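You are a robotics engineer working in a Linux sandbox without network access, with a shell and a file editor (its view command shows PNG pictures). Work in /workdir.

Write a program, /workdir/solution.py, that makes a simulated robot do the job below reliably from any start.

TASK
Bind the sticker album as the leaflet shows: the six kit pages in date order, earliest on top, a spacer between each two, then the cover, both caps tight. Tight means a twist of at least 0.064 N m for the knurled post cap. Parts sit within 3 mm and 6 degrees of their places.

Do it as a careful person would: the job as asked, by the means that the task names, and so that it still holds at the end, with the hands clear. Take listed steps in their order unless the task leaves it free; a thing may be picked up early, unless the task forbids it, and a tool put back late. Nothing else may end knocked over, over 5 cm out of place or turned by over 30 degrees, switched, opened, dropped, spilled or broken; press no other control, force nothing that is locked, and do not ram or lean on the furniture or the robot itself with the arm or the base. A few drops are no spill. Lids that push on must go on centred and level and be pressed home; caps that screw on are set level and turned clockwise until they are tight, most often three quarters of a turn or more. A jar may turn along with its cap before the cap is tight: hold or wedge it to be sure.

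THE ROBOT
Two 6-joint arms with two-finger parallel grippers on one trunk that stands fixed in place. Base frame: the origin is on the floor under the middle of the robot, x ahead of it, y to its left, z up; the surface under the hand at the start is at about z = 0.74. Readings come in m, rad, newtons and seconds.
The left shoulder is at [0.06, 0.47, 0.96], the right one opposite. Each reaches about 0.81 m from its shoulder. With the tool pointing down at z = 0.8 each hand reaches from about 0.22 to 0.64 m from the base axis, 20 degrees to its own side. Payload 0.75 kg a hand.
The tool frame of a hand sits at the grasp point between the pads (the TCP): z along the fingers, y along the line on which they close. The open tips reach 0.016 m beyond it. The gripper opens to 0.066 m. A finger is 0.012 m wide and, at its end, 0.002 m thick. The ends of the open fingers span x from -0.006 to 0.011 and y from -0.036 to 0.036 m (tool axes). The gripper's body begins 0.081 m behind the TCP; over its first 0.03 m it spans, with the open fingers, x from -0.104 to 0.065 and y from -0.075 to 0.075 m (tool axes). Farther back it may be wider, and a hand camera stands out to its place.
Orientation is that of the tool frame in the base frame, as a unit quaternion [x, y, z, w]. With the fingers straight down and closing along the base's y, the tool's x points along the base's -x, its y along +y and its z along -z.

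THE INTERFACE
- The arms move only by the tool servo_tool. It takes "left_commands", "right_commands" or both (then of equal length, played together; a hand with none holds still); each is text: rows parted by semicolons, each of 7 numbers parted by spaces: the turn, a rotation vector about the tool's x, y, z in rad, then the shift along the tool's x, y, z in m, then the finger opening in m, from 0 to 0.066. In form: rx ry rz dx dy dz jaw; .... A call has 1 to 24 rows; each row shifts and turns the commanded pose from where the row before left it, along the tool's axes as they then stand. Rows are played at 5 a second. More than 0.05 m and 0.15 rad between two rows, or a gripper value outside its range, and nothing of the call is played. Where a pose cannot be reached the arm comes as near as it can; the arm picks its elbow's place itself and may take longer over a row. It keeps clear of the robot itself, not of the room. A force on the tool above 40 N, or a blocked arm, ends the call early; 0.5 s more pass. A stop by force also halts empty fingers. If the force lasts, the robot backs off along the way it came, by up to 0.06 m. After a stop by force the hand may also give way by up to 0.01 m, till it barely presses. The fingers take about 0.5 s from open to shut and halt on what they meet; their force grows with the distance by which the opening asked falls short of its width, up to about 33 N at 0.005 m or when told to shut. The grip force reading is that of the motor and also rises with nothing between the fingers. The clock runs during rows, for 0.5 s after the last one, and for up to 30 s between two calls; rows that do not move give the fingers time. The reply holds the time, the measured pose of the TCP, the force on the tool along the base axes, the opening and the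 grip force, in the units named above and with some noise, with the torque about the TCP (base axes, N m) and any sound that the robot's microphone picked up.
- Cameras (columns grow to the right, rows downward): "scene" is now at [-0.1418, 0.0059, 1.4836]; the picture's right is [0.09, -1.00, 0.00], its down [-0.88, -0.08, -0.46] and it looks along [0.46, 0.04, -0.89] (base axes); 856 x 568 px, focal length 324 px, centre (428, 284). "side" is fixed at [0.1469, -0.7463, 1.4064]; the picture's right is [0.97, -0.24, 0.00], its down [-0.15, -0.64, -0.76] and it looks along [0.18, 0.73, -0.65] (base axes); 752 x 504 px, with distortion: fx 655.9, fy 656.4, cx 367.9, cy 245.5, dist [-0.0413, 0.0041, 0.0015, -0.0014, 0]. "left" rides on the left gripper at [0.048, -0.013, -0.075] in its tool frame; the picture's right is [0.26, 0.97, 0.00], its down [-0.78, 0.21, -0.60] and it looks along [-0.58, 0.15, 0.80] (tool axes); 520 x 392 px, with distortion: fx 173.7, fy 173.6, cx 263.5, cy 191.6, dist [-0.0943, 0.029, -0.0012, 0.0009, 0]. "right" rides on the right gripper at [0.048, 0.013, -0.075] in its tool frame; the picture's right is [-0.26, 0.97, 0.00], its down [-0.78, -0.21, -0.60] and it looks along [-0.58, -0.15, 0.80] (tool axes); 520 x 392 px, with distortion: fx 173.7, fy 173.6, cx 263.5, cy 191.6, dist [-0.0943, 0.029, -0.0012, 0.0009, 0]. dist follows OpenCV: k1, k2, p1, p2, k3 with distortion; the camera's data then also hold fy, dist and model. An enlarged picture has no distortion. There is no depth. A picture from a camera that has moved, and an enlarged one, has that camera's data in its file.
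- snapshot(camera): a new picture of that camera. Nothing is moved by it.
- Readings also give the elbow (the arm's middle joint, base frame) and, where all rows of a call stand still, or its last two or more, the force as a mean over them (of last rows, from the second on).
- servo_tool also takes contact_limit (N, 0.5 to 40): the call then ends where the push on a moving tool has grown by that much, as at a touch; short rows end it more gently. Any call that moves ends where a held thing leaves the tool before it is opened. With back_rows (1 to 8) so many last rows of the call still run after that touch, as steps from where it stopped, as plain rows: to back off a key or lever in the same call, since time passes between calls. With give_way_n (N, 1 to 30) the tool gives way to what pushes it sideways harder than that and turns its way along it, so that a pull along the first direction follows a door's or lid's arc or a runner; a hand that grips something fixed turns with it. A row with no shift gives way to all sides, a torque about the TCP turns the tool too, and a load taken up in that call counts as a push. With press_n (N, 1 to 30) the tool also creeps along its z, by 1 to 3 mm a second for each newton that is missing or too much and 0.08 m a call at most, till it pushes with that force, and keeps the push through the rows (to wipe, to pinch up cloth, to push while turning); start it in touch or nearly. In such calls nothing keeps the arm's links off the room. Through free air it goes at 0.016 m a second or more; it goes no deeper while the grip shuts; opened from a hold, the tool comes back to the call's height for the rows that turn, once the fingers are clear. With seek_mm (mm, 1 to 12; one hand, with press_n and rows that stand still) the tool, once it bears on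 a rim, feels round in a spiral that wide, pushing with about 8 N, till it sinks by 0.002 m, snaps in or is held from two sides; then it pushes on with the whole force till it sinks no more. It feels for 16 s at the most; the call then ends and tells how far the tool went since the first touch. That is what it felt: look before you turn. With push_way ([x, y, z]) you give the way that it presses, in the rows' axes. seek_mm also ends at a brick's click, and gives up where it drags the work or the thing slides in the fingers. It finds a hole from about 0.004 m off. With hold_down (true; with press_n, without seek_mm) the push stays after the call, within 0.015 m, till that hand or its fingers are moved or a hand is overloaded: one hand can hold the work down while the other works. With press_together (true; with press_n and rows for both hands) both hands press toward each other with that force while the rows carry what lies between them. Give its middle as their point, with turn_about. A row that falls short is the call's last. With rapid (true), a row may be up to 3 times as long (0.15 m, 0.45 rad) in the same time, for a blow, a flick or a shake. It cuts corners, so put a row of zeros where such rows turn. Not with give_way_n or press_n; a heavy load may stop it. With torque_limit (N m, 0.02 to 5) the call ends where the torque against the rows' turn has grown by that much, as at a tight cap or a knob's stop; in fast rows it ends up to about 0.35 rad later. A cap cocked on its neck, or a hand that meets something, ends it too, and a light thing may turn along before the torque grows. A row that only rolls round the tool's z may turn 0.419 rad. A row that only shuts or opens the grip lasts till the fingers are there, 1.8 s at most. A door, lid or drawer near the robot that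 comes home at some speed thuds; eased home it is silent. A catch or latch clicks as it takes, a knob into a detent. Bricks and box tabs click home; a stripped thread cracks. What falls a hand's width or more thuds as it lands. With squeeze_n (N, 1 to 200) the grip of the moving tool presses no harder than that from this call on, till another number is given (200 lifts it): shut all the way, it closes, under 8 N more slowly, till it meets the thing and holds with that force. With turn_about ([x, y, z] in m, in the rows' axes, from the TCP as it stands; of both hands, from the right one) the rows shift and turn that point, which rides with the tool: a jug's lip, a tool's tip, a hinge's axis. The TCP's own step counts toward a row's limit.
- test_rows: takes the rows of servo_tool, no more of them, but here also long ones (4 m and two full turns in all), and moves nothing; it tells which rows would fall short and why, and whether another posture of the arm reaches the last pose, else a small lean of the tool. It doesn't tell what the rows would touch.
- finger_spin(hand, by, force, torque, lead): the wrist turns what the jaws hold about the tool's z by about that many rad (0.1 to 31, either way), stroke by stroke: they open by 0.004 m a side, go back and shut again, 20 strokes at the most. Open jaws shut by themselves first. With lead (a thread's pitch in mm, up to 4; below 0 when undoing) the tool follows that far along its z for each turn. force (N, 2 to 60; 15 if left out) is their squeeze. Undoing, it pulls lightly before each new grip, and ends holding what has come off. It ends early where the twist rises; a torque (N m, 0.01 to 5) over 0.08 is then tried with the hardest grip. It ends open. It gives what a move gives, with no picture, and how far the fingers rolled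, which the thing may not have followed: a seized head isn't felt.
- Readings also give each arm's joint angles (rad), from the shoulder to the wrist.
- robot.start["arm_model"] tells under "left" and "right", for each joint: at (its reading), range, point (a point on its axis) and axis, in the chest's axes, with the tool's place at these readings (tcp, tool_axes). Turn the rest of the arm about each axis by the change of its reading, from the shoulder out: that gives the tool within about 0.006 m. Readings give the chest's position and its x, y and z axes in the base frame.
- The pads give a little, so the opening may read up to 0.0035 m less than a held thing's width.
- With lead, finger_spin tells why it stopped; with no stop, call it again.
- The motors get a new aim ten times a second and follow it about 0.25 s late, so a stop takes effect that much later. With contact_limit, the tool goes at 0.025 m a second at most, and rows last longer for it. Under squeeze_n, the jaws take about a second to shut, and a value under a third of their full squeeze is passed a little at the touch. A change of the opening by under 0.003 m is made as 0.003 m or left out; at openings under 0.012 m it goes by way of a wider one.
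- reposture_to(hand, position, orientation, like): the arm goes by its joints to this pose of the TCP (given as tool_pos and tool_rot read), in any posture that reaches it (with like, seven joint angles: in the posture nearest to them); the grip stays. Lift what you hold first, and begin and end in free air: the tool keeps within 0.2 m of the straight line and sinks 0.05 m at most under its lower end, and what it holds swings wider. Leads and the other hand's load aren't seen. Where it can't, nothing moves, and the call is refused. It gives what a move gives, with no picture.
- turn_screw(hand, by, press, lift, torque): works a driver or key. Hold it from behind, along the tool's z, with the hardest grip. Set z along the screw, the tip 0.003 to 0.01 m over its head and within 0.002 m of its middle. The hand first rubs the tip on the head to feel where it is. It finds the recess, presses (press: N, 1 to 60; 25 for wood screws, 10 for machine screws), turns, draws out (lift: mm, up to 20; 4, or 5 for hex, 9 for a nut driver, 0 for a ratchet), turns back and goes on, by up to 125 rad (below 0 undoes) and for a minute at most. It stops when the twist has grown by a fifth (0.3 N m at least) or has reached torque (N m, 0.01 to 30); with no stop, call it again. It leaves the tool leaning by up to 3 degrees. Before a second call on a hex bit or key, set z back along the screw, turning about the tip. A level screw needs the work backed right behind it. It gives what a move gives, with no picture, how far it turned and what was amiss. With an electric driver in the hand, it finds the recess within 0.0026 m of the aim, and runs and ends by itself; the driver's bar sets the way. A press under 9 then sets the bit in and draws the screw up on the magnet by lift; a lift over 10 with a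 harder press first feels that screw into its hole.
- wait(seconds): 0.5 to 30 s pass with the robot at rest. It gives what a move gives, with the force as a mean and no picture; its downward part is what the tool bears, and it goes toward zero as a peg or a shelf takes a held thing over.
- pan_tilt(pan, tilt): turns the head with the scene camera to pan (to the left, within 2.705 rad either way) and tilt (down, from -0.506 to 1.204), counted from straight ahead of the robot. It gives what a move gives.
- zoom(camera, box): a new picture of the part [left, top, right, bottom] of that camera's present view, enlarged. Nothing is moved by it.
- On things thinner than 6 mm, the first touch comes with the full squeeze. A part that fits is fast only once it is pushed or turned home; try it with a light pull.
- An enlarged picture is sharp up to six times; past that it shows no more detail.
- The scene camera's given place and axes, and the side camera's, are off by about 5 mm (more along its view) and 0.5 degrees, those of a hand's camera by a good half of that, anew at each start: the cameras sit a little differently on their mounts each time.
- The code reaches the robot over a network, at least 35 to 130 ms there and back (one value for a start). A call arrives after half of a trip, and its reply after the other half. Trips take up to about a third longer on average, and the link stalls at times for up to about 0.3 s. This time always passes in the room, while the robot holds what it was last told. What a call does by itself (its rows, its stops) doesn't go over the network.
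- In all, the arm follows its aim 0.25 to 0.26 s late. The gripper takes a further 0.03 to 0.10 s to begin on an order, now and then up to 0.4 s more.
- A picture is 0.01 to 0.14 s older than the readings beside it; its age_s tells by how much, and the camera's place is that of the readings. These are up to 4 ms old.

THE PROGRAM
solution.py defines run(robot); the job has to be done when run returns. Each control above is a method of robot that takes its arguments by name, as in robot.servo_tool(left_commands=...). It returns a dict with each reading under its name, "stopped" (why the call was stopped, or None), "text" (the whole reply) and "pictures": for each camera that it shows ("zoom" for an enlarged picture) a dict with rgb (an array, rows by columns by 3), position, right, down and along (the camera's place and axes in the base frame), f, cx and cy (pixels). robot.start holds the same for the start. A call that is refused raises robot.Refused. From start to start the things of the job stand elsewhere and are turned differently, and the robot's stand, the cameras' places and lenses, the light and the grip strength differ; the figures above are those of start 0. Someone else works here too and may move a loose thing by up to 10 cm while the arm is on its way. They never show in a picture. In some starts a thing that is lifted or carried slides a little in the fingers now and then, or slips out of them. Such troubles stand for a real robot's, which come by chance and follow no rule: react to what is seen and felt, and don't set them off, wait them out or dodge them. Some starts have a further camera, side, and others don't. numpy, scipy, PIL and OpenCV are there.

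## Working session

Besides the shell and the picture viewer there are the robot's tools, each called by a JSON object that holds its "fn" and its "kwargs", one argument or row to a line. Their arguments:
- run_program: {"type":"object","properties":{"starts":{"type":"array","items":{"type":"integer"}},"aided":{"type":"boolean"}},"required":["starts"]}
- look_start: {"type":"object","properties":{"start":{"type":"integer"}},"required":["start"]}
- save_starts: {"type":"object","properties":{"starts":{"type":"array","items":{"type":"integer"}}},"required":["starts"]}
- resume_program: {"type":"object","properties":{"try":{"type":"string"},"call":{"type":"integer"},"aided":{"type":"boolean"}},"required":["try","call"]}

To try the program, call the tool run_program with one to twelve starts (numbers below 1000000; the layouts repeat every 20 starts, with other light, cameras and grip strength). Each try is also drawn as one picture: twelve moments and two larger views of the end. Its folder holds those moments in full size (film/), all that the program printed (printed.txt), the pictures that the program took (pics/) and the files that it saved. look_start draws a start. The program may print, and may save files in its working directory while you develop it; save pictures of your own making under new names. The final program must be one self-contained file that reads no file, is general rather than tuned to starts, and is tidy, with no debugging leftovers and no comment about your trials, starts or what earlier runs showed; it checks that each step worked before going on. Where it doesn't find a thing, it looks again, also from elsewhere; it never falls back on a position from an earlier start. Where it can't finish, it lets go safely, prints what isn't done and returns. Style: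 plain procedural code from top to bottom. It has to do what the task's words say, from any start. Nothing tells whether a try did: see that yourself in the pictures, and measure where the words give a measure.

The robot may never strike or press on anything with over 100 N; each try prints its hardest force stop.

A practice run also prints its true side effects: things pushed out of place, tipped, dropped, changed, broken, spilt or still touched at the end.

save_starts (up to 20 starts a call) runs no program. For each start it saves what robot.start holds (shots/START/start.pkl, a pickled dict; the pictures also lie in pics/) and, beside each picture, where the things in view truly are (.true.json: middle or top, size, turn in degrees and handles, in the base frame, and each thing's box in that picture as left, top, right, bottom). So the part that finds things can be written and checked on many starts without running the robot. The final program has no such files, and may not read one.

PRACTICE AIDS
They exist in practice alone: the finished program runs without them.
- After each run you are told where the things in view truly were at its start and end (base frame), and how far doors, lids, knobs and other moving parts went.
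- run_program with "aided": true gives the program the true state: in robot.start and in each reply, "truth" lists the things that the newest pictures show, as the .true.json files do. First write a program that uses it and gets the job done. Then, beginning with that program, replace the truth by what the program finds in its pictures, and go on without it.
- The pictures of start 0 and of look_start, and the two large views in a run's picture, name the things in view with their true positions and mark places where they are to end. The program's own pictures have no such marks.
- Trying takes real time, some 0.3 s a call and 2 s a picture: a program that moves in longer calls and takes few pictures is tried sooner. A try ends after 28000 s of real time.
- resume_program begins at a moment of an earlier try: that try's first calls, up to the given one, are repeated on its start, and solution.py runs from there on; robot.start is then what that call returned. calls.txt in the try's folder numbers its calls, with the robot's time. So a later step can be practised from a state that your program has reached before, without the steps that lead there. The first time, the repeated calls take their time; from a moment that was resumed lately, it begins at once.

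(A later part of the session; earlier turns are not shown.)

View /workdir/tmp/all.png

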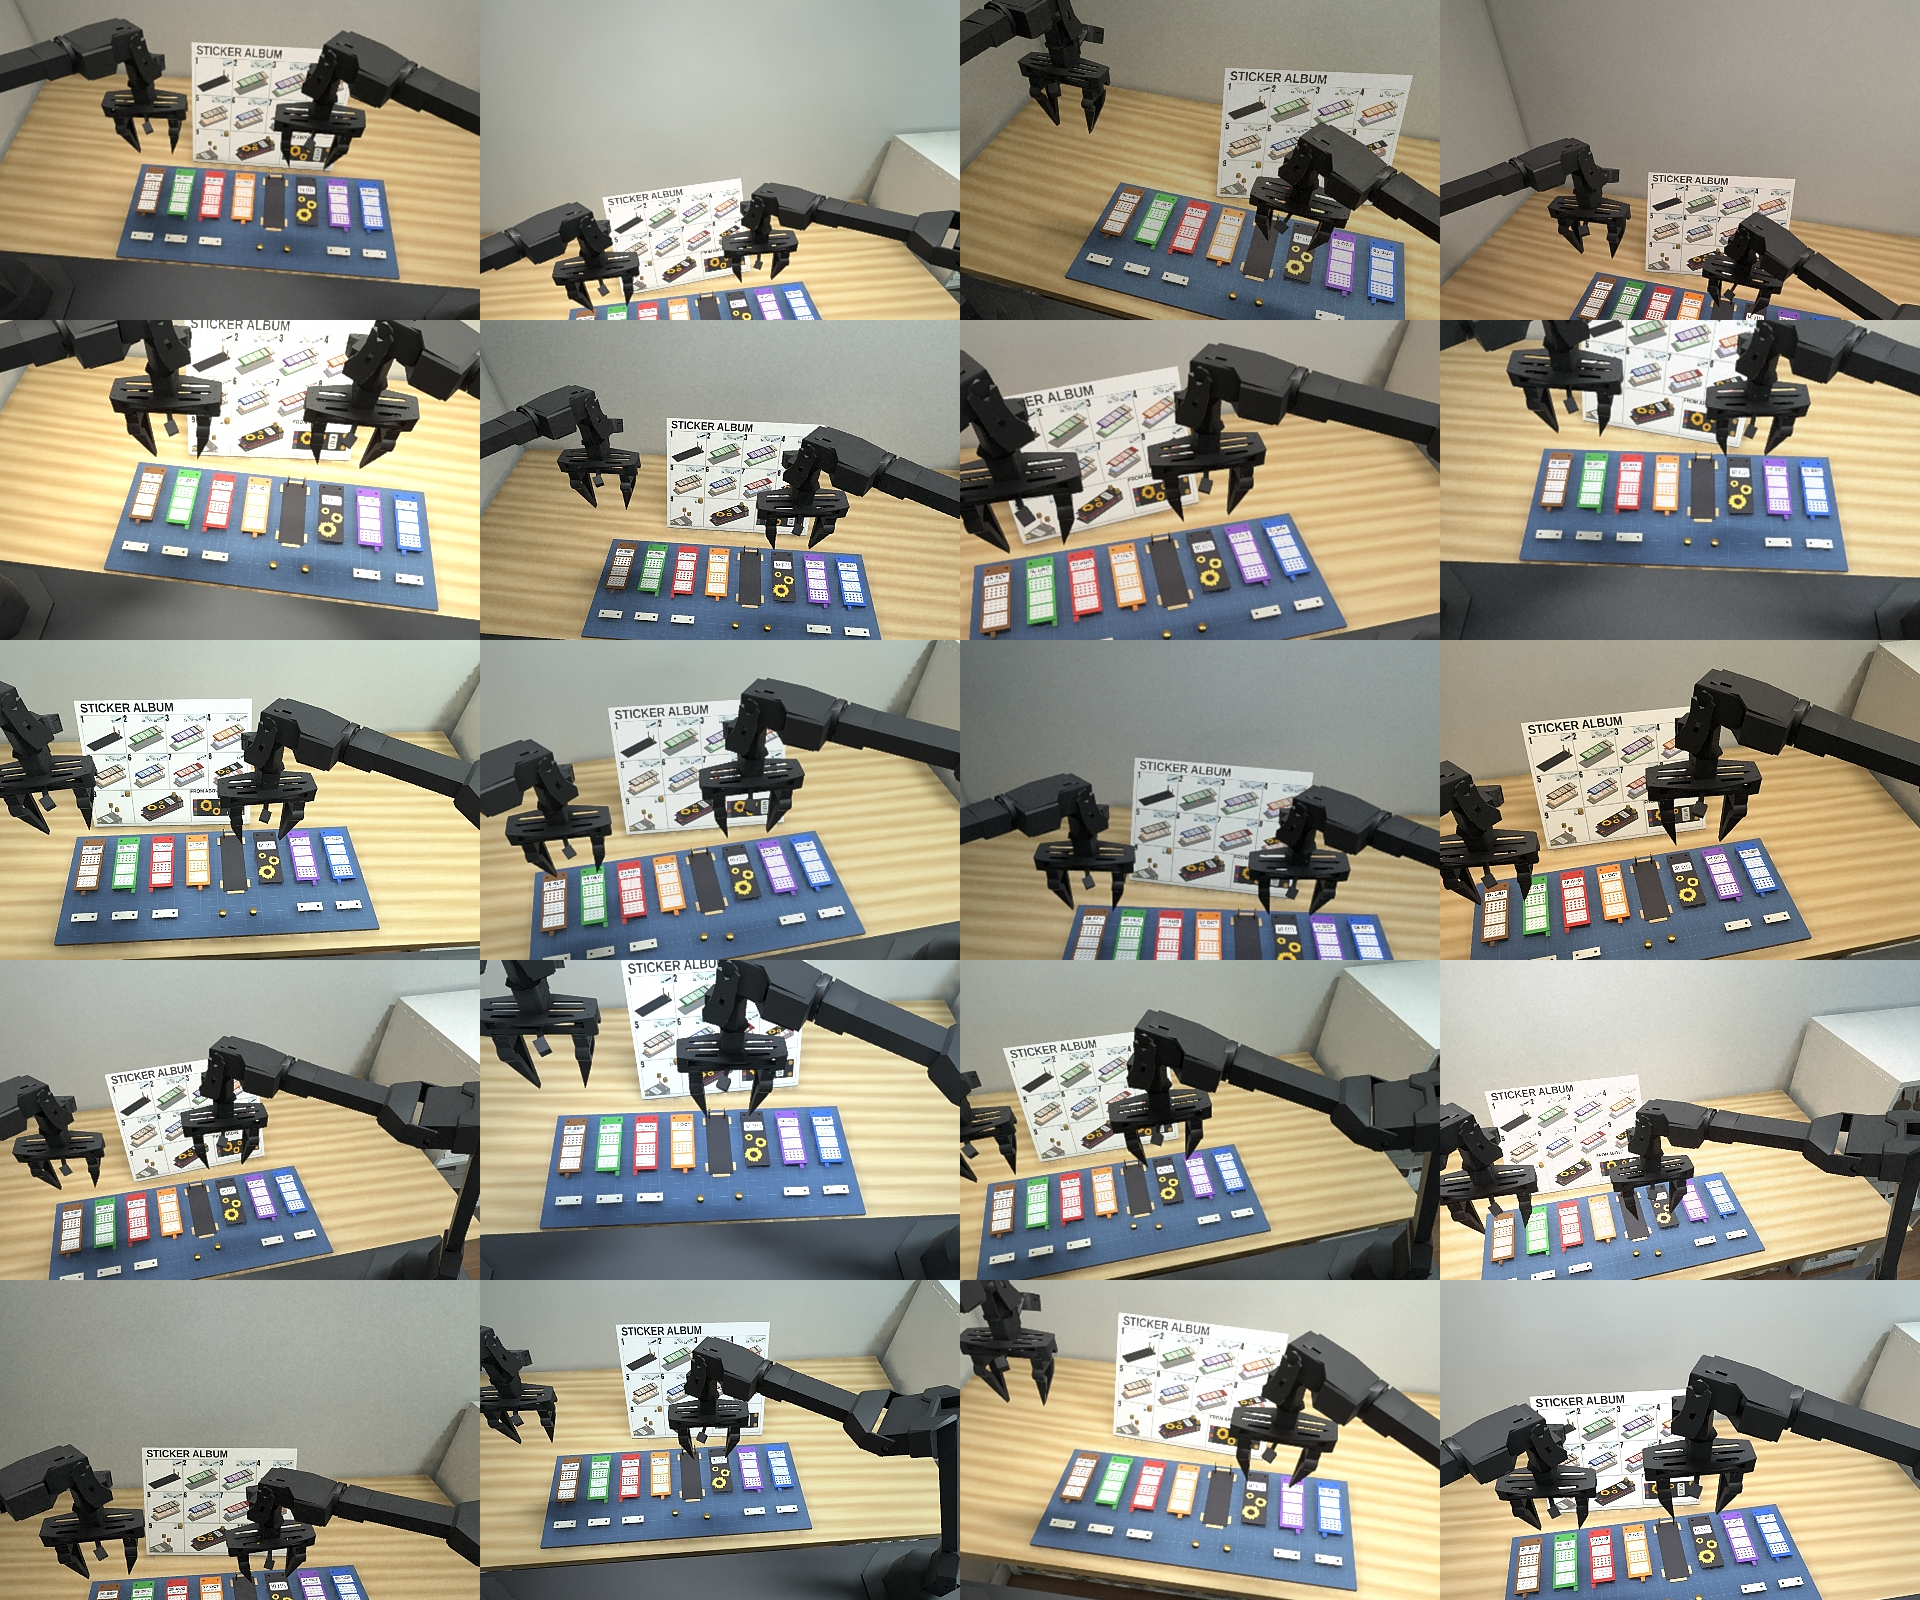

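```bash
cd /workdir; python3 -c "
import json,os,pickle,numpy as np
for s in range(20):
    L=[]
    seen=set()
    for c in ['scene','side','left','right']:
        f=f'shots/{s}/pics/000_{c}.true.json'
        if not os.path.exists(f): continue
        for t in json.load(open(f))['things']:
            k=(t['name'],tuple(t['centre']))
            if k not in seen:
                seen.add(k); L.append(t)
    b=[t for t in L if t['name']=='album board'][0]
    d=pickle.load(open(f'shots/{s}/start.pkl','rb'))
    caps=[(np.round(np.array(t['centre'])-b['centre'],3).tolist(),t['yaw']) for t in L if 'cap' in t['name']]
    sig=hash(tuple(sorted((t['name'],tuple(np.round(np.array(t['centre'])-b['centre'],3)),t['yaw']) for t in L if 'cap' not in t['name'])))%1000
    P=d['pictures']
    print(s,len(L),sig,b['centre'],b['yaw'],caps,list(P), P['scene']['position'],P['scene']['f'],P['scene']['rgb'].shape,P['left']['f'],P['left']['rgb'].shape,d['left_tool_pos'],d['right_tool_pos'], d['arm_model']['left']['point'][1])
"
cat > solution.py <<'E'
import numpy as np, cv2
from PIL import Image
def run(robot):
    s=robot.start
    r=robot.zoom(camera='scene',box=[385,55,555,185])
    print(r['text']); print({k:v for k,v in r['pictures']['zoom'].items() if k!='rgb'}, r['pictures']['zoom']['rgb'].shape)
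    r=robot.zoom(camera='side',box=[490,10,750,330])
    r=robot.zoom(camera='side',box=[380,200,550,330])
    r=robot.zoom(camera='side',box=[330,240,420,310])
    r=robot.zoom(camera='side',box=[360,310,630,450])
    r=robot.zoom(camera='side',box=[470,210,530,270])
    r=robot.zoom(camera='scene',box=[320,175,460,285])
    r=robot.zoom(camera='scene',box=[450,175,600,295])
    r=robot.zoom(camera='right',box=[230,190,450,350])
    print(r['text']); print({k:v for k,v in r['pictures']['zoom'].items() if k!='rgb'}, r['pictures']['zoom']['rgb'].shape)
    r=robot.zoom(camera='right',box=[230,30,370,200])
    print([a for a in dir(robot) if not a.startswith('__')])
E
```

```text
0 16 426 [0.39, -0.02, 0.748] -90.0 [([-0.105, -0.009, 0.008], 90.0), ([-0.105, -0.079, 0.008], 90.0)] ['scene', 'right', 'left', 'side'] [-0.1418  0.0059  1.4836] 323.7 (568, 856, 3) 173.7 (392, 520, 3) [0.3623, 0.2082, 1.0034] [0.3393, -0.1012, 1.0135] [0.06, 0.47, 0.0]
1 16 426 [0.39, -0.07, 0.748] -90.0 [([-0.105, -0.009, 0.008], 90.0), ([-0.105, -0.079, 0.008], 90.0)] ['scene', 'right', 'left', 'side'] [-0.1232 -0.014   1.5085] 328.6 (568, 856, 3) 173.7 (392, 520, 3) [0.334, 0.1177, 1.0049] [0.3651, -0.2037, 0.9967] [0.06, 0.47, 0.0]
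2 16 426 [0.44, 0.08, 0.748] -90.0 [([-0.105, -0.009, 0.008], 90.0), ([-0.105, -0.065, 0.008], -111.0)] ['scene', 'right', 'left', 'side'] [-0.1349  0.0224  1.4944] 407.4 (568, 856, 3) 173.7 (392, 520, 3) [0.4298, 0.4139, 1.0515] [0.3531, -0.0149, 0.9545] [0.06, 0.47, 0.0]
3 16 426 [0.39, 0.08, 0.748] -90.0 [([-0.105, -0.009, 0.008], 90.0), ([-0.105, -0.079, 0.008], 90.0)] ['scene', 'right', 'left', 'side'] [-0.125   0.0215  1.5081] 345.9 (568, 856, 3) 173.7 (392, 520, 3) [0.3433, 0.2996, 1.0529] [0.3534, 0.0025, 0.9542] [0.06, 0.47, 0.0]
4 16 426 [0.39, -0.02, 0.748] -90.0 [([-0.105, -0.009, 0.008], 90.0), ([-0.105, -0.079, 0.008], 90.0)] ['scene', 'right', 'left', 'side'] [-0.1424  0.0091  1.4835] 380.0 (568, 856, 3) 173.7 (392, 520, 3) [0.314, 0.1647, 1.0409] [0.3355, -0.1134, 1.0369] [0.06, 0.47, 0.0]
5 16 426 [0.39, -0.02, 0.748] -90.0 [([-0.105, -0.009, 0.008], 90.0), ([-0.106, -0.087, 0.008], -166.0)] ['scene', 'right', 'left', 'side'] [-0.1316  0.0061  1.4945] 346.0 (568, 856, 3) 173.7 (392, 520, 3) [0.4176, 0.2518, 1.0114] [0.333, -0.1194, 1.0116] [0.06, 0.47, 0.0]
6 16 426 [0.39, -0.07, 0.748] -90.0 [([-0.105, -0.009, 0.008], 90.0), ([-0.105, -0.079, 0.008], 90.0)] ['scene', 'right', 'left', 'side'] [-0.1332 -0.0167  1.4947] 439.6 (568, 856, 3) 173.7 (392, 520, 3) [0.2782, 0.084, 1.0805] [0.3194, -0.1526, 1.0423] [0.06, 0.47, 0.0]
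7 16 426 [0.39, -0.02, 0.748] -90.0 [([-0.105, -0.009, 0.008], 90.0), ([-0.106, -0.069, 0.008], 75.0)] ['scene', 'right', 'left', 'side'] [-0.1457  0.0025  1.4801] 379.7 (568, 856, 3) 173.7 (392, 520, 3) [0.317, 0.159, 1.0474] [0.3333, -0.1183, 0.9947] [0.06, 0.47, 0.0]
8 16 426 [0.44, -0.02, 0.748] -90.0 [([-0.105, -0.009, 0.008], 90.0), ([-0.105, -0.079, 0.008], 90.0)] ['scene', 'right', 'left', 'side'] [-0.1343 -0.0049  1.4913] 384.6 (568, 856, 3) 173.7 (392, 520, 3) [0.3483, 0.2321, 1.0413] [0.3394, -0.0998, 1.0095] [0.06, 0.47, 0.0]
9 16 426 [0.39, -0.07, 0.748] -90.0 [([-0.105, -0.009, 0.008], 90.0), ([-0.115, -0.064, 0.008], 108.0)] ['scene', 'right', 'left', 'side'] [-0.1341 -0.0143  1.4929] 396.4 (568, 856, 3) 173.7 (392, 520, 3) [0.3315, 0.1248, 0.9862] [0.3173, -0.1583, 1.0372] [0.06, 0.47, 0.0]
10 16 426 [0.44, -0.07, 0.748] -90.0 [([-0.087, -0.015, 0.008], -48.0), ([-0.105, -0.079, 0.008], 90.0)] ['scene', 'right', 'left', 'side'] [-0.124   0.0034  1.5053] 435.1 (568, 856, 3) 173.7 (392, 520, 3) [0.3813, 0.1711, 0.9864] [0.3883, -0.155, 0.9811] [0.06, 0.47, 0.0]
11 16 426 [0.44, -0.07, 0.748] -90.0 [([-0.105, -0.009, 0.008], 90.0), ([-0.101, -0.061, 0.008], -72.0)] ['scene', 'right', 'left', 'side'] [-0.1317 -0.0172  1.4966] 411.5 (568, 856, 3) 173.7 (392, 520, 3) [0.3237, 0.1439, 1.0003] [0.3125, -0.1671, 1.079] [0.06, 0.47, 0.0]
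12 16 426 [0.39, -0.02, 0.748] -90.0 [([-0.105, -0.009, 0.008], 90.0), ([-0.086, -0.066, 0.008], -115.0)] ['scene', 'right', 'left', 'side'] [-0.1346 -0.0161  1.4927] 328.0 (568, 856, 3) 173.7 (392, 520, 3) [0.3756, 0.185, 0.9948] [0.3356, -0.1128, 1.0337] [0.06, 0.47, 0.0]
13 16 426 [0.39, -0.02, 0.748] -90.0 [([-0.108, 0.008, 0.008], 10.0), ([-0.105, -0.079, 0.008], 90.0)] ['scene', 'right', 'left', 'side'] [-0.1434 -0.0031  1.482 ] 376.3 (568, 856, 3) 173.7 (392, 520, 3) [0.304, 0.1814, 1.0871] [0.2843, -0.0546, 1.0412] [0.06, 0.47, 0.0]
14 16 426 [0.44, 0.03, 0.748] -90.0 [([-0.076, -0.018, 0.008], -49.0), ([-0.091, -0.08, 0.008], -134.0)] ['scene', 'right', 'left', 'side'] [-0.1364 -0.0159  1.4907] 343.1 (568, 856, 3) 173.7 (392, 520, 3) [0.3505, 0.2277, 1.0358] [0.2819, -0.0682, 1.0671] [0.06, 0.47, 0.0]
15 16 426 [0.49, -0.07, 0.748] -90.0 [([-0.091, -0.024, 0.008], -103.0), ([-0.105, -0.079, 0.008], 90.0)] ['scene', 'right', 'left', 'side'] [-0.1301 -0.0212  1.5001] 352.1 (568, 856, 3) 173.7 (392, 520, 3) [0.3257, 0.1397, 1.0307] [0.3318, -0.1242, 0.9866] [0.06, 0.47, 0.0]
16 16 426 [0.39, -0.07, 0.748] -90.0 [([-0.105, -0.009, 0.008], 90.0), ([-0.105, -0.079, 0.008], 90.0)] ['scene', 'right', 'left', 'side'] [-0.1223 -0.0076  1.5087] 369.5 (568, 856, 3) 173.7 (392, 520, 3) [0.318, 0.1565, 1.0456] [0.3284, -0.1311, 0.9909] [0.06, 0.47, 0.0]
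17 16 426 [0.44, 0.03, 0.748] -90.0 [([-0.086, 0.007, 0.008], -107.0), ([-0.105, -0.079, 0.008], 90.0)] ['scene', 'right', 'left', 'side'] [-0.1403 -0.0062  1.485 ] 321.2 (568, 856, 3) 173.7 (392, 520, 3) [0.4229, 0.3199, 0.9868] [0.3498, -0.0524, 0.9829] [0.06, 0.47, 0.0]
18 16 426 [0.49, 0.08, 0.748] -90.0 [([-0.105, -0.009, 0.008], 90.0), ([-0.105, -0.079, 0.008], 90.0)] ['scene', 'right', 'left', 'side'] [-0.1329  0.0118  1.4937] 408.0 (568, 856, 3) 173.7 (392, 520, 3) [0.4388, 0.3903, 1.063] [0.3496, -0.0545, 1.03] [0.06, 0.47, 0.0]
19 16 426 [0.39, -0.07, 0.748] -90.0 [([-0.105, -0.009, 0.008], 90.0), ([-0.105, -0.079, 0.008], 90.0)] ['scene', 'right', 'left', 'side'] [-0.1308 -0.0132  1.4967] 371.7 (568, 856, 3) 173.7 (392, 520, 3) [0.3367, 0.11, 1.0122] [0.2634, -0.1209, 1.0851] [0.06, 0.47, 0.0]
```

{"fn": "run_program", "kwargs": {
  "starts": [0],
  "aided": true
}}

```text
start 0: the program ran to its end; ended at 1 s after 10 calls; force stops 0; side effects: none; picture: runs/002_start0/film.png
truly, at the start (base frame, m): green winter kit page middle [0.441, 0.2, 0.759], turned -90.0 degrees; spacer strip middle [0.29, 0.28, 0.758], turned -90.0 degrees; purple moon kit page middle [0.441, -0.24, 0.759], turned -90.0 degrees; spacer strip middle [0.29, 0.19, 0.758], turned -90.0 degrees; orange pumpkin kit page middle [0.441, 0.024, 0.759], turned -90.0 degrees; spacer strip middle [0.29, 0.1, 0.758], turned -90.0 degrees; brown acorn kit page middle [0.441, 0.288, 0.759], turned -90.0 degrees; spacer strip middle [0.29, -0.23, 0.758], turned -90.0 degrees; blue school kit page middle [0.441, -0.328, 0.759], turned -90.0 degrees; spacer strip middle [0.29, -0.32, 0.758], turned -90.0 degrees; red apple kit page middle [0.441, 0.112, 0.759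], turned -90.0 degrees; album front cover middle [0.447, -0.152, 0.757], turned -90.0 degrees; knurled post cap middle [0.285, -0.029, 0.756], turned 90.0 degrees; knurled post cap middle [0.285, -0.099, 0.756], turned 90.0 degrees; album back cover middle [0.44, -0.064, 0.769], turned -90.0 degrees; album board middle [0.39, -0.02, 0.748], turned -90.0 degrees
truly, at the end (base frame, m): green winter kit page middle [0.441, 0.2, 0.759], turned -90.0 degrees; spacer strip middle [0.29, 0.28, 0.758], turned -90.0 degrees; purple moon kit page middle [0.441, -0.24, 0.759], turned -90.0 degrees; spacer strip middle [0.29, 0.19, 0.758], turned -90.0 degrees; orange pumpkin kit page middle [0.441, 0.024, 0.759], turned -90.0 degrees; spacer strip middle [0.29, 0.1, 0.758], turned -90.0 degrees; brown acorn kit page middle [0.441, 0.288, 0.759], turned -90.0 degrees; spacer strip middle [0.29, -0.23, 0.758], turned -90.0 degrees; blue school kit page middle [0.441, -0.328, 0.759], turned -90.0 degrees; spacer strip middle [0.29, -0.32, 0.758], turned -90.0 degrees; red apple kit page middle [0.441, 0.112, 0.759], turned -90.0 degrees; album front cover middle [0.447, -0.152, 0.757], turned -90.0 degrees; knurled post cap middle [0.285, -0.029, 0.756], turned 90.0 degrees; knurled post cap middle [0.285, -0.099, 0.756], turned 90.0 degrees; album back cover middle [0.44, -0.064, 0.769], turned -90.0 degrees; album board middle [0.39, -0.02, 0.748], turned -90.0 degrees
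4.37 times; it has an f, cx and cy of its own
{'position': array([-0.1418,  0.0059,  1.4836]), 'right': array([ 0.09  , -0.9959,  0.    ]), 'down': array([-0.8828, -0.0797, -0.4629]), 'along': array([ 0.4611,  0.0416, -0.8864]), 'f': 1414.4, 'cx': 244.5, 'cy': 1000.6, 'age_s': 0.025} (568, 856, 3)
2.19 times; it has an f, cx and cy of its own
{'position': array([ 0.2914, -0.0878,  1.0873]), 'right': array([ 0.2534,  0.9673, -0.0132]), 'down': array([ 0.7812, -0.1966,  0.5924]), 'along': array([ 0.5704, -0.1604, -0.8056]), 'f': 380.0, 'cx': 78.9, 'cy': 10.3, 'age_s': 0.024} (392, 520, 3)
['Refused', '_answer', '_n', 'start']
```

```bash
cd /workdir; ls -R runs/002_start0; cat runs/002_start0/calls.txt; python3 -c "
from PIL import Image
import glob
fs=sorted(glob.glob('runs/002_start0/pics/*zoom*.png'))
print(fs)
ims=[Image.open(f) for f in fs]
W=Image.new('RGB',(856*2,568*2))
for i,m in enumerate(ims[:4]): W.paste(m,((i%2)*856,(i//2)*568))
W.save('tmp/a.png')
W=Image.new('RGB',(856*2,568*2))
for i,m in enumerate(ims[4:8]): W.paste(m,((i%2)*856,(i//2)*568))
W.save('tmp/b.png')
W=Image.new('RGB',(1040,392))
for i,m in enumerate(ims[8:]): W.paste(m,((i%2)*520,0))
W.save('tmp/c.png')
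"
```

```text
runs/002_start0:
calls.txt
film
film.png
pics
printed.txt
solution.py

runs/002_start0/film:
00_0s.png
01_0s.png
02_0s.png
03_0s.png
04_0s.png
05_0s.png
06_1s.png
07_1s.png
08_1s.png
09_1s.png
10_1s.png
11_1s.png

runs/002_start0/pics:
000_left.json
000_left.png
000_right.json
000_right.png
000_scene.json
000_scene.png
000_side.json
000_side.png
001_zoom.json
001_zoom.png
002_zoom.json
002_zoom.png
003_zoom.json
003_zoom.png
004_zoom.json
004_zoom.png
005_zoom.json
005_zoom.png
006_zoom.json
006_zoom.png
007_zoom.json
007_zoom.png
008_zoom.json
008_zoom.png
009_zoom.json
009_zoom.png
010_zoom.json
010_zoom.png
1 0.1 s zoom
2 0.2 s zoom
3 0.3 s zoom
4 0.4 s zoom
5 0.4 s zoom
6 0.5 s zoom
7 0.6 s zoom
8 0.7 s zoom
9 0.8 s zoom
10 0.9 s zoom
['runs/002_start0/pics/001_zoom.png', 'runs/002_start0/pics/002_zoom.png', 'runs/002_start0/pics/003_zoom.png', 'runs/002_start0/pics/004_zoom.png', 'runs/002_start0/pics/005_zoom.png', 'runs/002_start0/pics/006_zoom.png', 'runs/002_start0/pics/007_zoom.png', 'runs/002_start0/pics/008_zoom.png', 'runs/002_start0/pics/009_zoom.png', 'runs/002_start0/pics/010_zoom.png']
```

View /workdir/tmp/a.png

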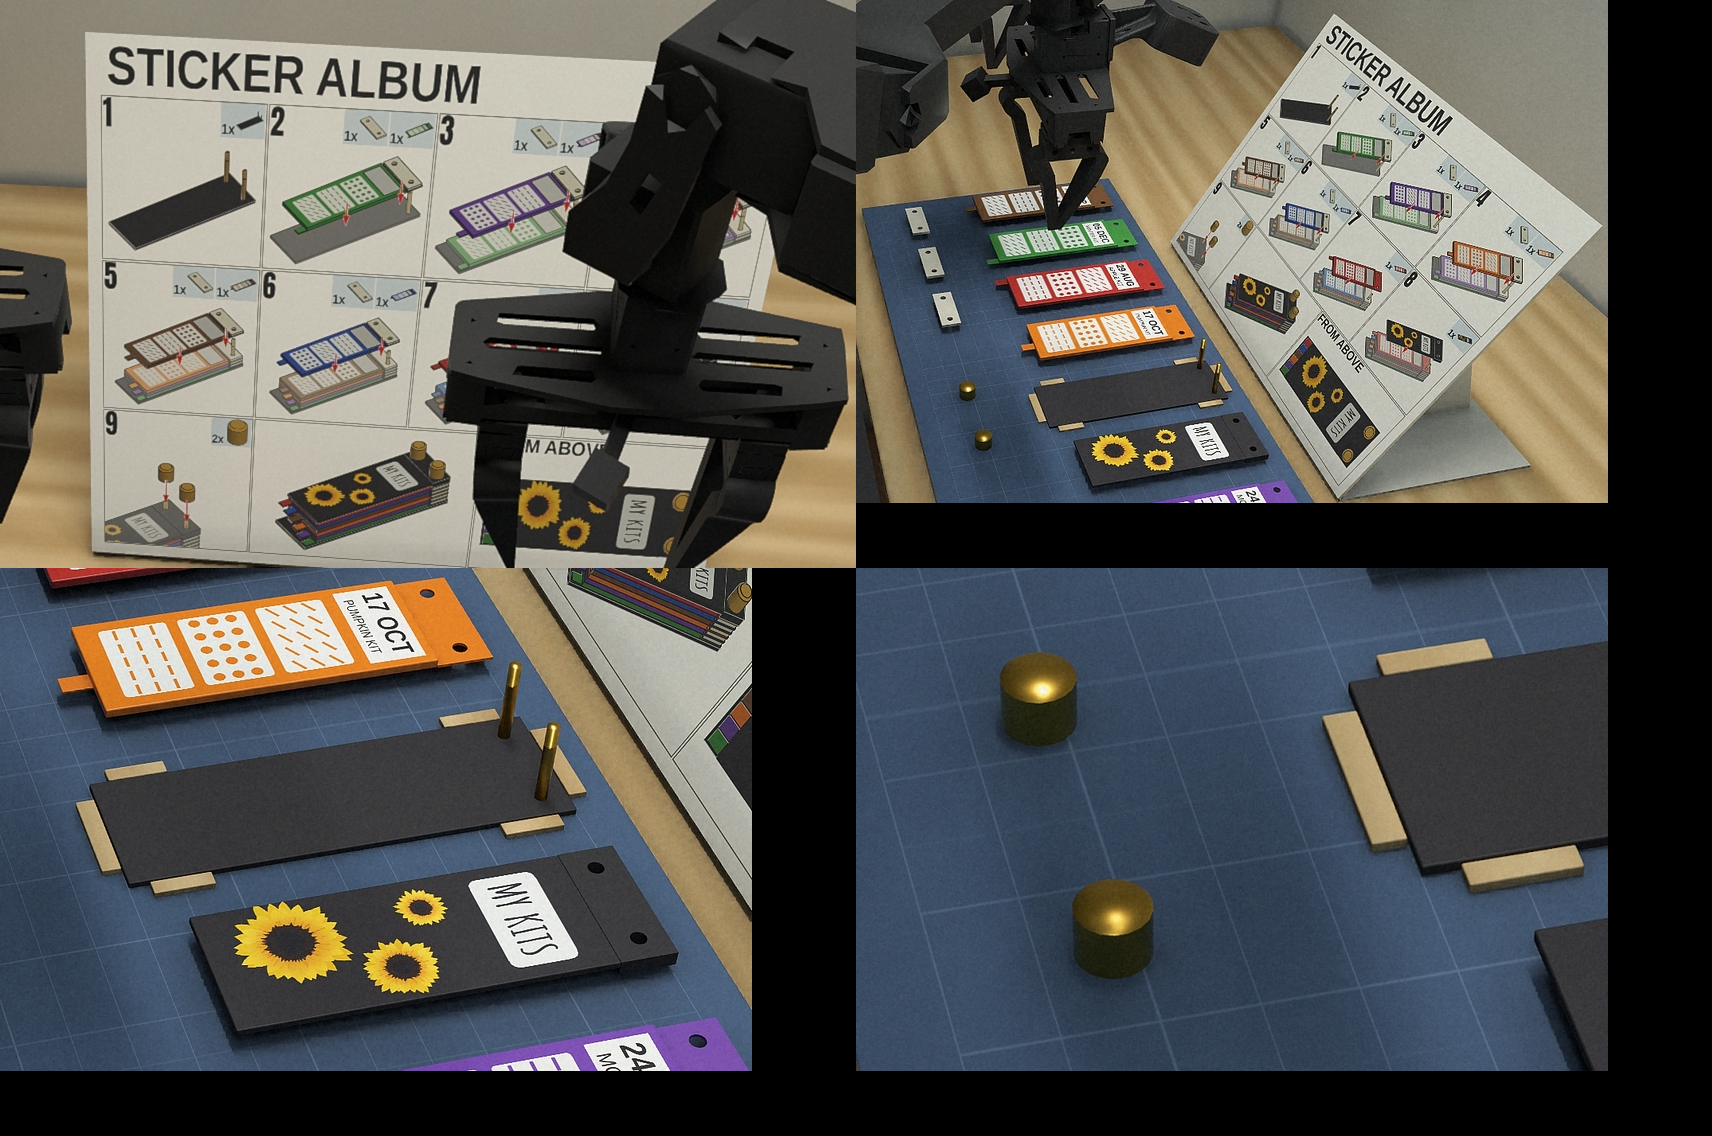

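View /workdir/tmp/b.png

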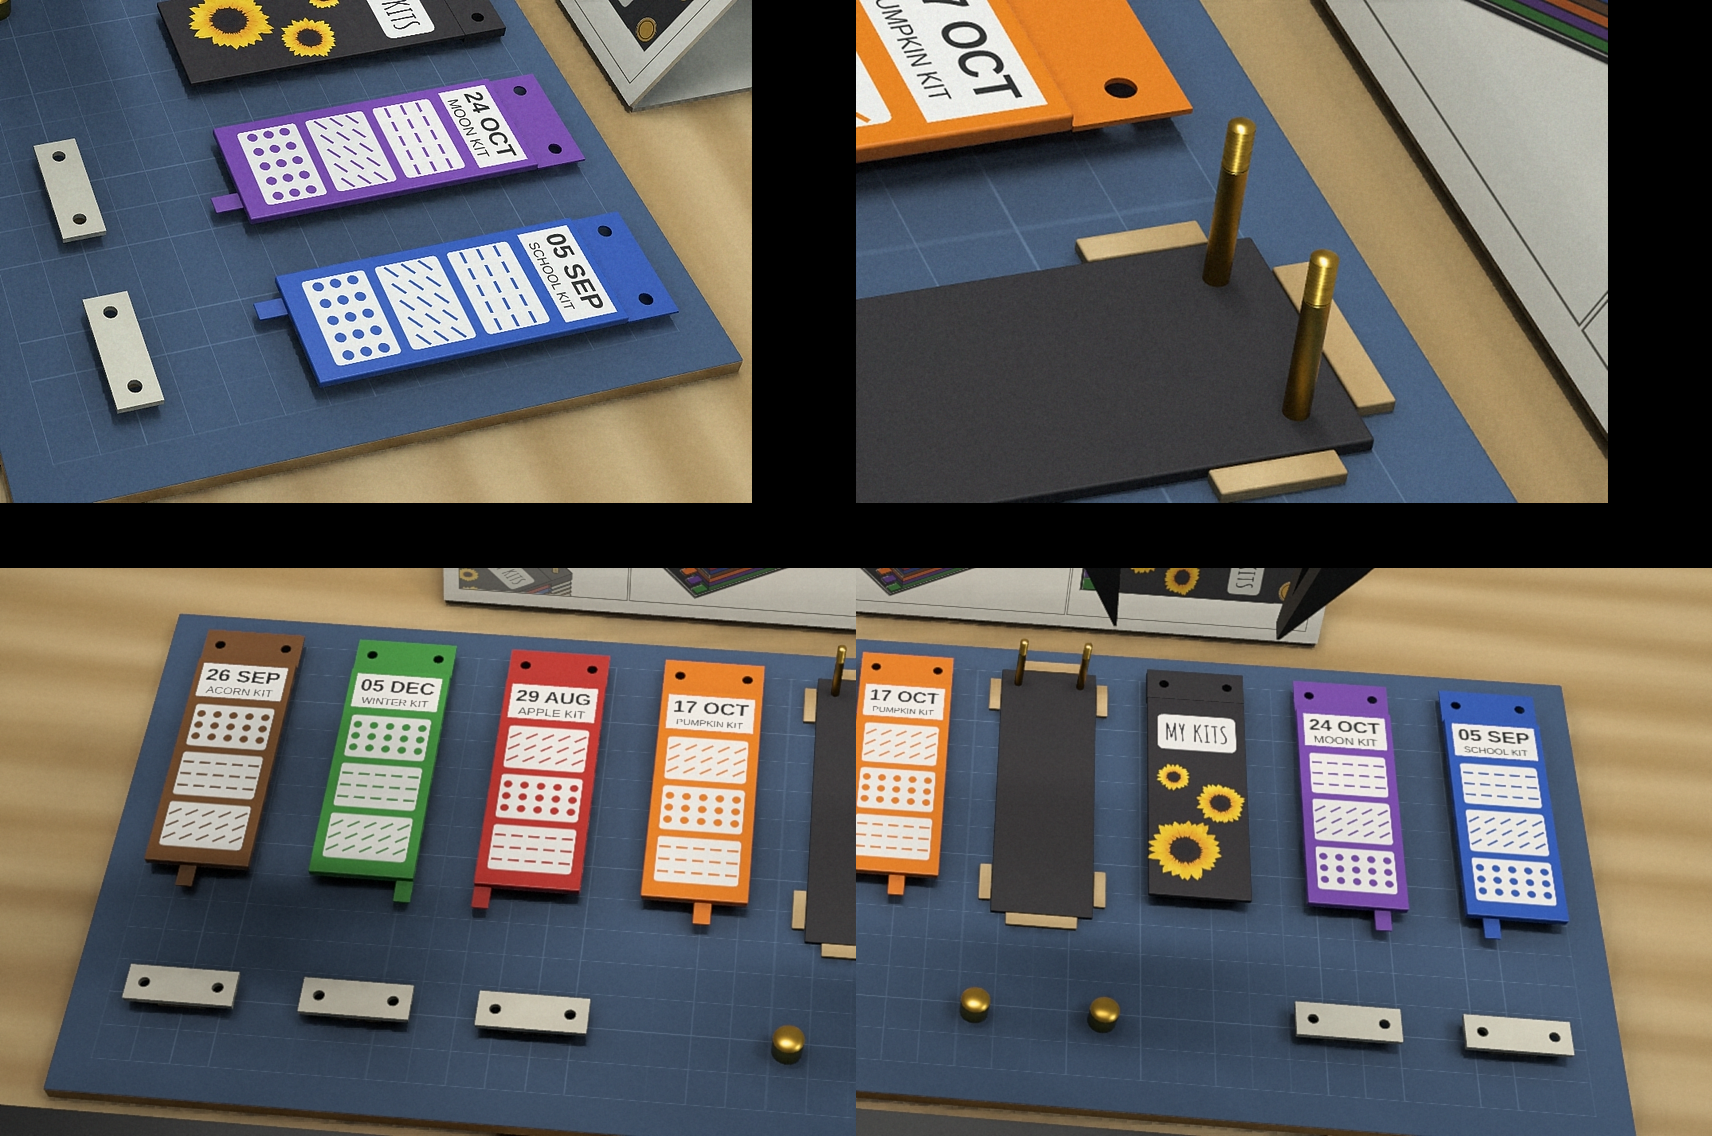

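```bash
cd /workdir
cat > solution.py <<'E'
import numpy as np, cv2, pickle, time
from scipy.spatial.transform import Rotation as Rot
LOG=[]
def pose(r,h): return np.array(r[h+'_tool_pos']),Rot.from_quat(r[h+'_tool_rot']).as_matrix()
DOWN=np.diag([-1.,1,-1])
def orient(pitch=0,yaw=0): return Rot.from_euler('z',yaw,degrees=True).as_matrix()@Rot.from_euler('y',-pitch,degrees=True).as_matrix()@DOWN
def run(robot):
    s=robot.start
    cmd={h:pose(s,h) for h in('left','right')}
    def move(h,p,R,jaw=0.066,step=0.03,still=0,**kw):
        p0,R0=cmd[h]; p=np.array(p,float)
        w=Rot.from_matrix(R0.T@R).as_rotvec()
        n=max(1,int(np.ceil(max(np.linalg.norm(p-p0)/step,np.linalg.norm(w)/0.12))))
        rows=[]
        for i in range(n):
            Ri=R0@Rot.from_rotvec(w*i/n).as_matrix()
            rows.append(list(w/n)+list(Ri.T@(p-p0)/n)+[jaw])
        rows+=[[0]*6+[jaw]]*still
        t=time.time()
        r=robot.servo_tool(**{h+'_commands':';'.join(' '.join('%.6f'%v for v in x) for x in rows)},**kw)
        cmd[h]=(p,R)
        q,Q=pose(r,h)
        print(h,'t %.1f'%r['time'],'cmd',p.round(4),'err mm',((q-p)*1e3).round(1),'deg',np.degrees(Rot.from_matrix(Q@R.T).as_rotvec()).round(2),'F',r[h+'_contact_force'],r['stopped'],list(r.get('pictures',{})),'%.1f'%(time.time()-t))
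        return r
    r=move('right',[0.40,-0.15,0.90],orient())
    print(r['text']); print(r.keys())
    for i in range(2): r=move('right',[0.40,-0.15,0.90],orient())
    r=robot.wait(seconds=2); print(r['text'])
    for k in range(1,9): r=move('right',[0.40+0.001*k,-0.15,0.90],orient())
    for k in range(7,-1,-1): r=move('right',[0.40+0.001*k,-0.15,0.90],orient())
    for k in range(1,9): r=move('right',[0.40,-0.15+0.001*k,0.90],orient())
    for k in range(7,-1,-1): r=move('right',[0.40,-0.15+0.001*k,0.90],orient())
    for k in range(1,9): r=move('right',[0.40,-0.15,0.90+0.002*k],orient())
    for k in range(7,-1,-1): r=move('right',[0.40,-0.15,0.90+0.002*k],orient())
    r=move('right',[0.44,-0.152,0.83],orient())
    r=robot.snapshot(camera='right'); print(r['text'],r.keys())
    r=move('right',[0.44,-0.064,0.84],orient(25))
    r=robot.snapshot(camera='right')
    r=robot.zoom(camera='side',box=[300,60,600,300])
    r=move('right',[0.48,-0.064,0.83],orient(45))
    r=robot.snapshot(camera='right')
    r=robot.zoom(camera='side',box=[300,60,600,300])
    r=robot.test_rows(right_commands='0 0 0 -0.1 0 0.1 0.066')
    print(r)
E
```

```text
(no output)
```

{"fn": "run_program", "kwargs": {
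  "starts": [0]
}}

```text
start 0: the program ran to its end; ended at 48 s after 61 calls; force stops 0; side effects: none; picture: runs/003_start0/film.png
truly, at the start (base frame, m): green winter kit page middle [0.441, 0.2, 0.759], turned -90.0 degrees; spacer strip middle [0.29, 0.28, 0.758], turned -90.0 degrees; purple moon kit page middle [0.441, -0.24, 0.759], turned -90.0 degrees; spacer strip middle [0.29, 0.19, 0.758], turned -90.0 degrees; orange pumpkin kit page middle [0.441, 0.024, 0.759], turned -90.0 degrees; spacer strip middle [0.29, 0.1, 0.758], turned -90.0 degrees; brown acorn kit page middle [0.441, 0.288, 0.759], turned -90.0 degrees; spacer strip middle [0.29, -0.23, 0.758], turned -90.0 degrees; blue school kit page middle [0.441, -0.328, 0.759], turned -90.0 degrees; spacer strip middle [0.29, -0.32, 0.758], turned -90.0 degrees; red apple kit page middle [0.441, 0.112, 0.759], turned -90.0 degrees; album front cover middle [0.447, -0.152, 0.757], turned -90.0 degrees; knurled post cap middle [0.285, -0.029, 0.756], turned 90.0 degrees; knurled post cap middle [0.285, -0.099, 0.756], turned 90.0 degrees; album back cover middle [0.44, -0.064, 0.769], turned -90.0 degrees; album board middle [0.39, -0.02, 0.748], turned -90.0 degrees
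truly, at the end (base frame, m): green winter kit page middle [0.441, 0.2, 0.759], turned -90.0 degrees; spacer strip middle [0.29, 0.28, 0.758], turned -90.0 degrees; purple moon kit page middle [0.441, -0.24, 0.759], turned -90.0 degrees; spacer strip middle [0.29, 0.19, 0.758], turned -90.0 degrees; orange pumpkin kit page middle [0.441, 0.024, 0.759], turned -90.0 degrees; spacer strip middle [0.29, 0.1, 0.758], turned -90.0 degrees; brown acorn kit page middle [0.441, 0.288, 0.759], turned -90.0 degrees; spacer strip middle [0.29, -0.23, 0.758], turned -90.0 degrees; blue school kit page middle [0.441, -0.328, 0.759], turned -90.0 degrees; spacer strip middle [0.29, -0.32, 0.758], turned -90.0 degrees; red apple kit page middle [0.441, 0.112, 0.759], turned -90.0 degrees; album front cover middle [0.447, -0.152, 0.757], turned -90.0 degrees; knurled post cap middle [0.285, -0.029, 0.756], turned 90.0 degrees; knurled post cap middle [0.285, -0.099, 0.756], turned 90.0 degrees; album back cover middle [0.44, -0.064, 0.769], turned -90.0 degrees; album board middle [0.39, -0.02, 0.748], turned -90.0 degrees
.9 ] err mm [-0.1  1.1 -1.3] deg [-0.23  0.34 -0.11] F [2.4, 2.5, 0.7] None [] 0.7
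right t 31.9 cmd [ 0.4   -0.15   0.902] err mm [-0.2  1.  -3.4] deg [-0.23  0.34 -0.11] F [0.6, 0.6, 0.0] None [] 0.6
right t 32.7 cmd [ 0.4   -0.15   0.904] err mm [-0.6  0.6 -5.4] deg [-0.34  0.46 -0.11] F [1.6, 0.7, -1.1] None [] 0.7
right t 33.5 cmd [ 0.4   -0.15   0.906] err mm [-1.1  0.  -7.2] deg [-0.46  0.57 -0.11] F [0.5, 1.3, 0.4] None [] 0.7
right t 34.3 cmd [ 0.4   -0.15   0.908] err mm [-2.3 -1.1 -9. ] deg [-0.8   0.8  -0.11] F [-0.4, 0.2, -1.8] None [] 1.2
right t 35.1 cmd [ 0.4  -0.15  0.91] err mm [-2.6 -1.4 -9.9] deg [-0.92  1.03 -0.11] F [-0.7, -1.5, -2.6] None [] 0.6
right t 35.9 cmd [ 0.4   -0.15   0.912] err mm [ -3.   -1.7 -11.6] deg [-1.03  1.15 -0.11] F [-0.5, -0.9, -2.3] None [] 0.6
right t 36.7 cmd [ 0.4   -0.15   0.914] err mm [ -2.9  -1.7 -12.7] deg [-1.15  1.15 -0.11] F [-0.1, -0.5, -1.7] None [] 0.6
right t 37.4 cmd [ 0.4   -0.15   0.916] err mm [ -2.7  -1.5 -13.1] deg [-1.15  1.15 -0.11] F [0.1, 0.7, -0.9] None [] 0.6
right t 38.2 cmd [ 0.4   -0.15   0.914] err mm [ -2.6  -1.4 -10.7] deg [-1.15  1.15 -0.23] F [0.4, 0.7, -0.6] None [] 0.6
right t 39.0 cmd [ 0.4   -0.15   0.912] err mm [-2.2 -1.2 -8.5] deg [-1.03  1.15 -0.23] F [0.1, 0.8, -1.4] None [] 0.6
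right t 39.8 cmd [ 0.4  -0.15  0.91] err mm [-1.3 -0.4 -6.4] deg [-0.69  0.8  -0.11] F [3.0, 3.5, -0.1] None [] 1.2
right t 40.6 cmd [ 0.4   -0.15   0.908] err mm [-0.8  0.  -4.4] deg [-0.57  0.69 -0.11] F [2.9, 3.0, 0.4] None [] 0.6
right t 41.4 cmd [ 0.4   -0.15   0.906] err mm [-0.6  0.2 -2.7] deg [-0.34  0.46 -0.11] F [2.3, 3.2, 0.9] None [] 0.6
right t 42.1 cmd [ 0.4   -0.15   0.904] err mm [-0.2  0.4 -1.6] deg [-0.34  0.34 -0.11] F [2.3, 3.7, 0.8] None [] 0.6
right t 42.9 cmd [ 0.4   -0.15   0.902] err mm [-0.2  0.5 -0.9] deg [-0.23  0.34 -0.11] F [2.1, 1.8, 0.8] None [] 0.6
right t 43.7 cmd [ 0.4  -0.15  0.9 ] err mm [-0.1  0.7  0.2] deg [-0.11  0.23 -0.11] F [2.4, 2.0, 0.3] None [] 0.6
right t 44.9 cmd [ 0.44  -0.152  0.83 ] err mm [-1.4 -1.1  4.5] deg [-0.11  0.11 -0.11] F [-3.4, -2.2, 0.6] None [] 1.0
taken dict_keys(['stopped', 'text', 'taken', 'pictures'])
right t 46.4 cmd [ 0.44  -0.064  0.84 ] err mm [-1.7 -2.6  2.9] deg [ 0.02  0.63 -0.11] F [-2.2, -3.8, 0.5] None [] 1.2
right t 47.7 cmd [ 0.48  -0.064  0.83 ] err mm [2.  0.9 8.5] deg [ 0.79  0.08 -0.42] F [0.6, -0.2, 0.8] None [] 1.0
{'stopped': None, 'text': 'every row is in reach', 'every row is in reach': '', 'pictures': {}}
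```

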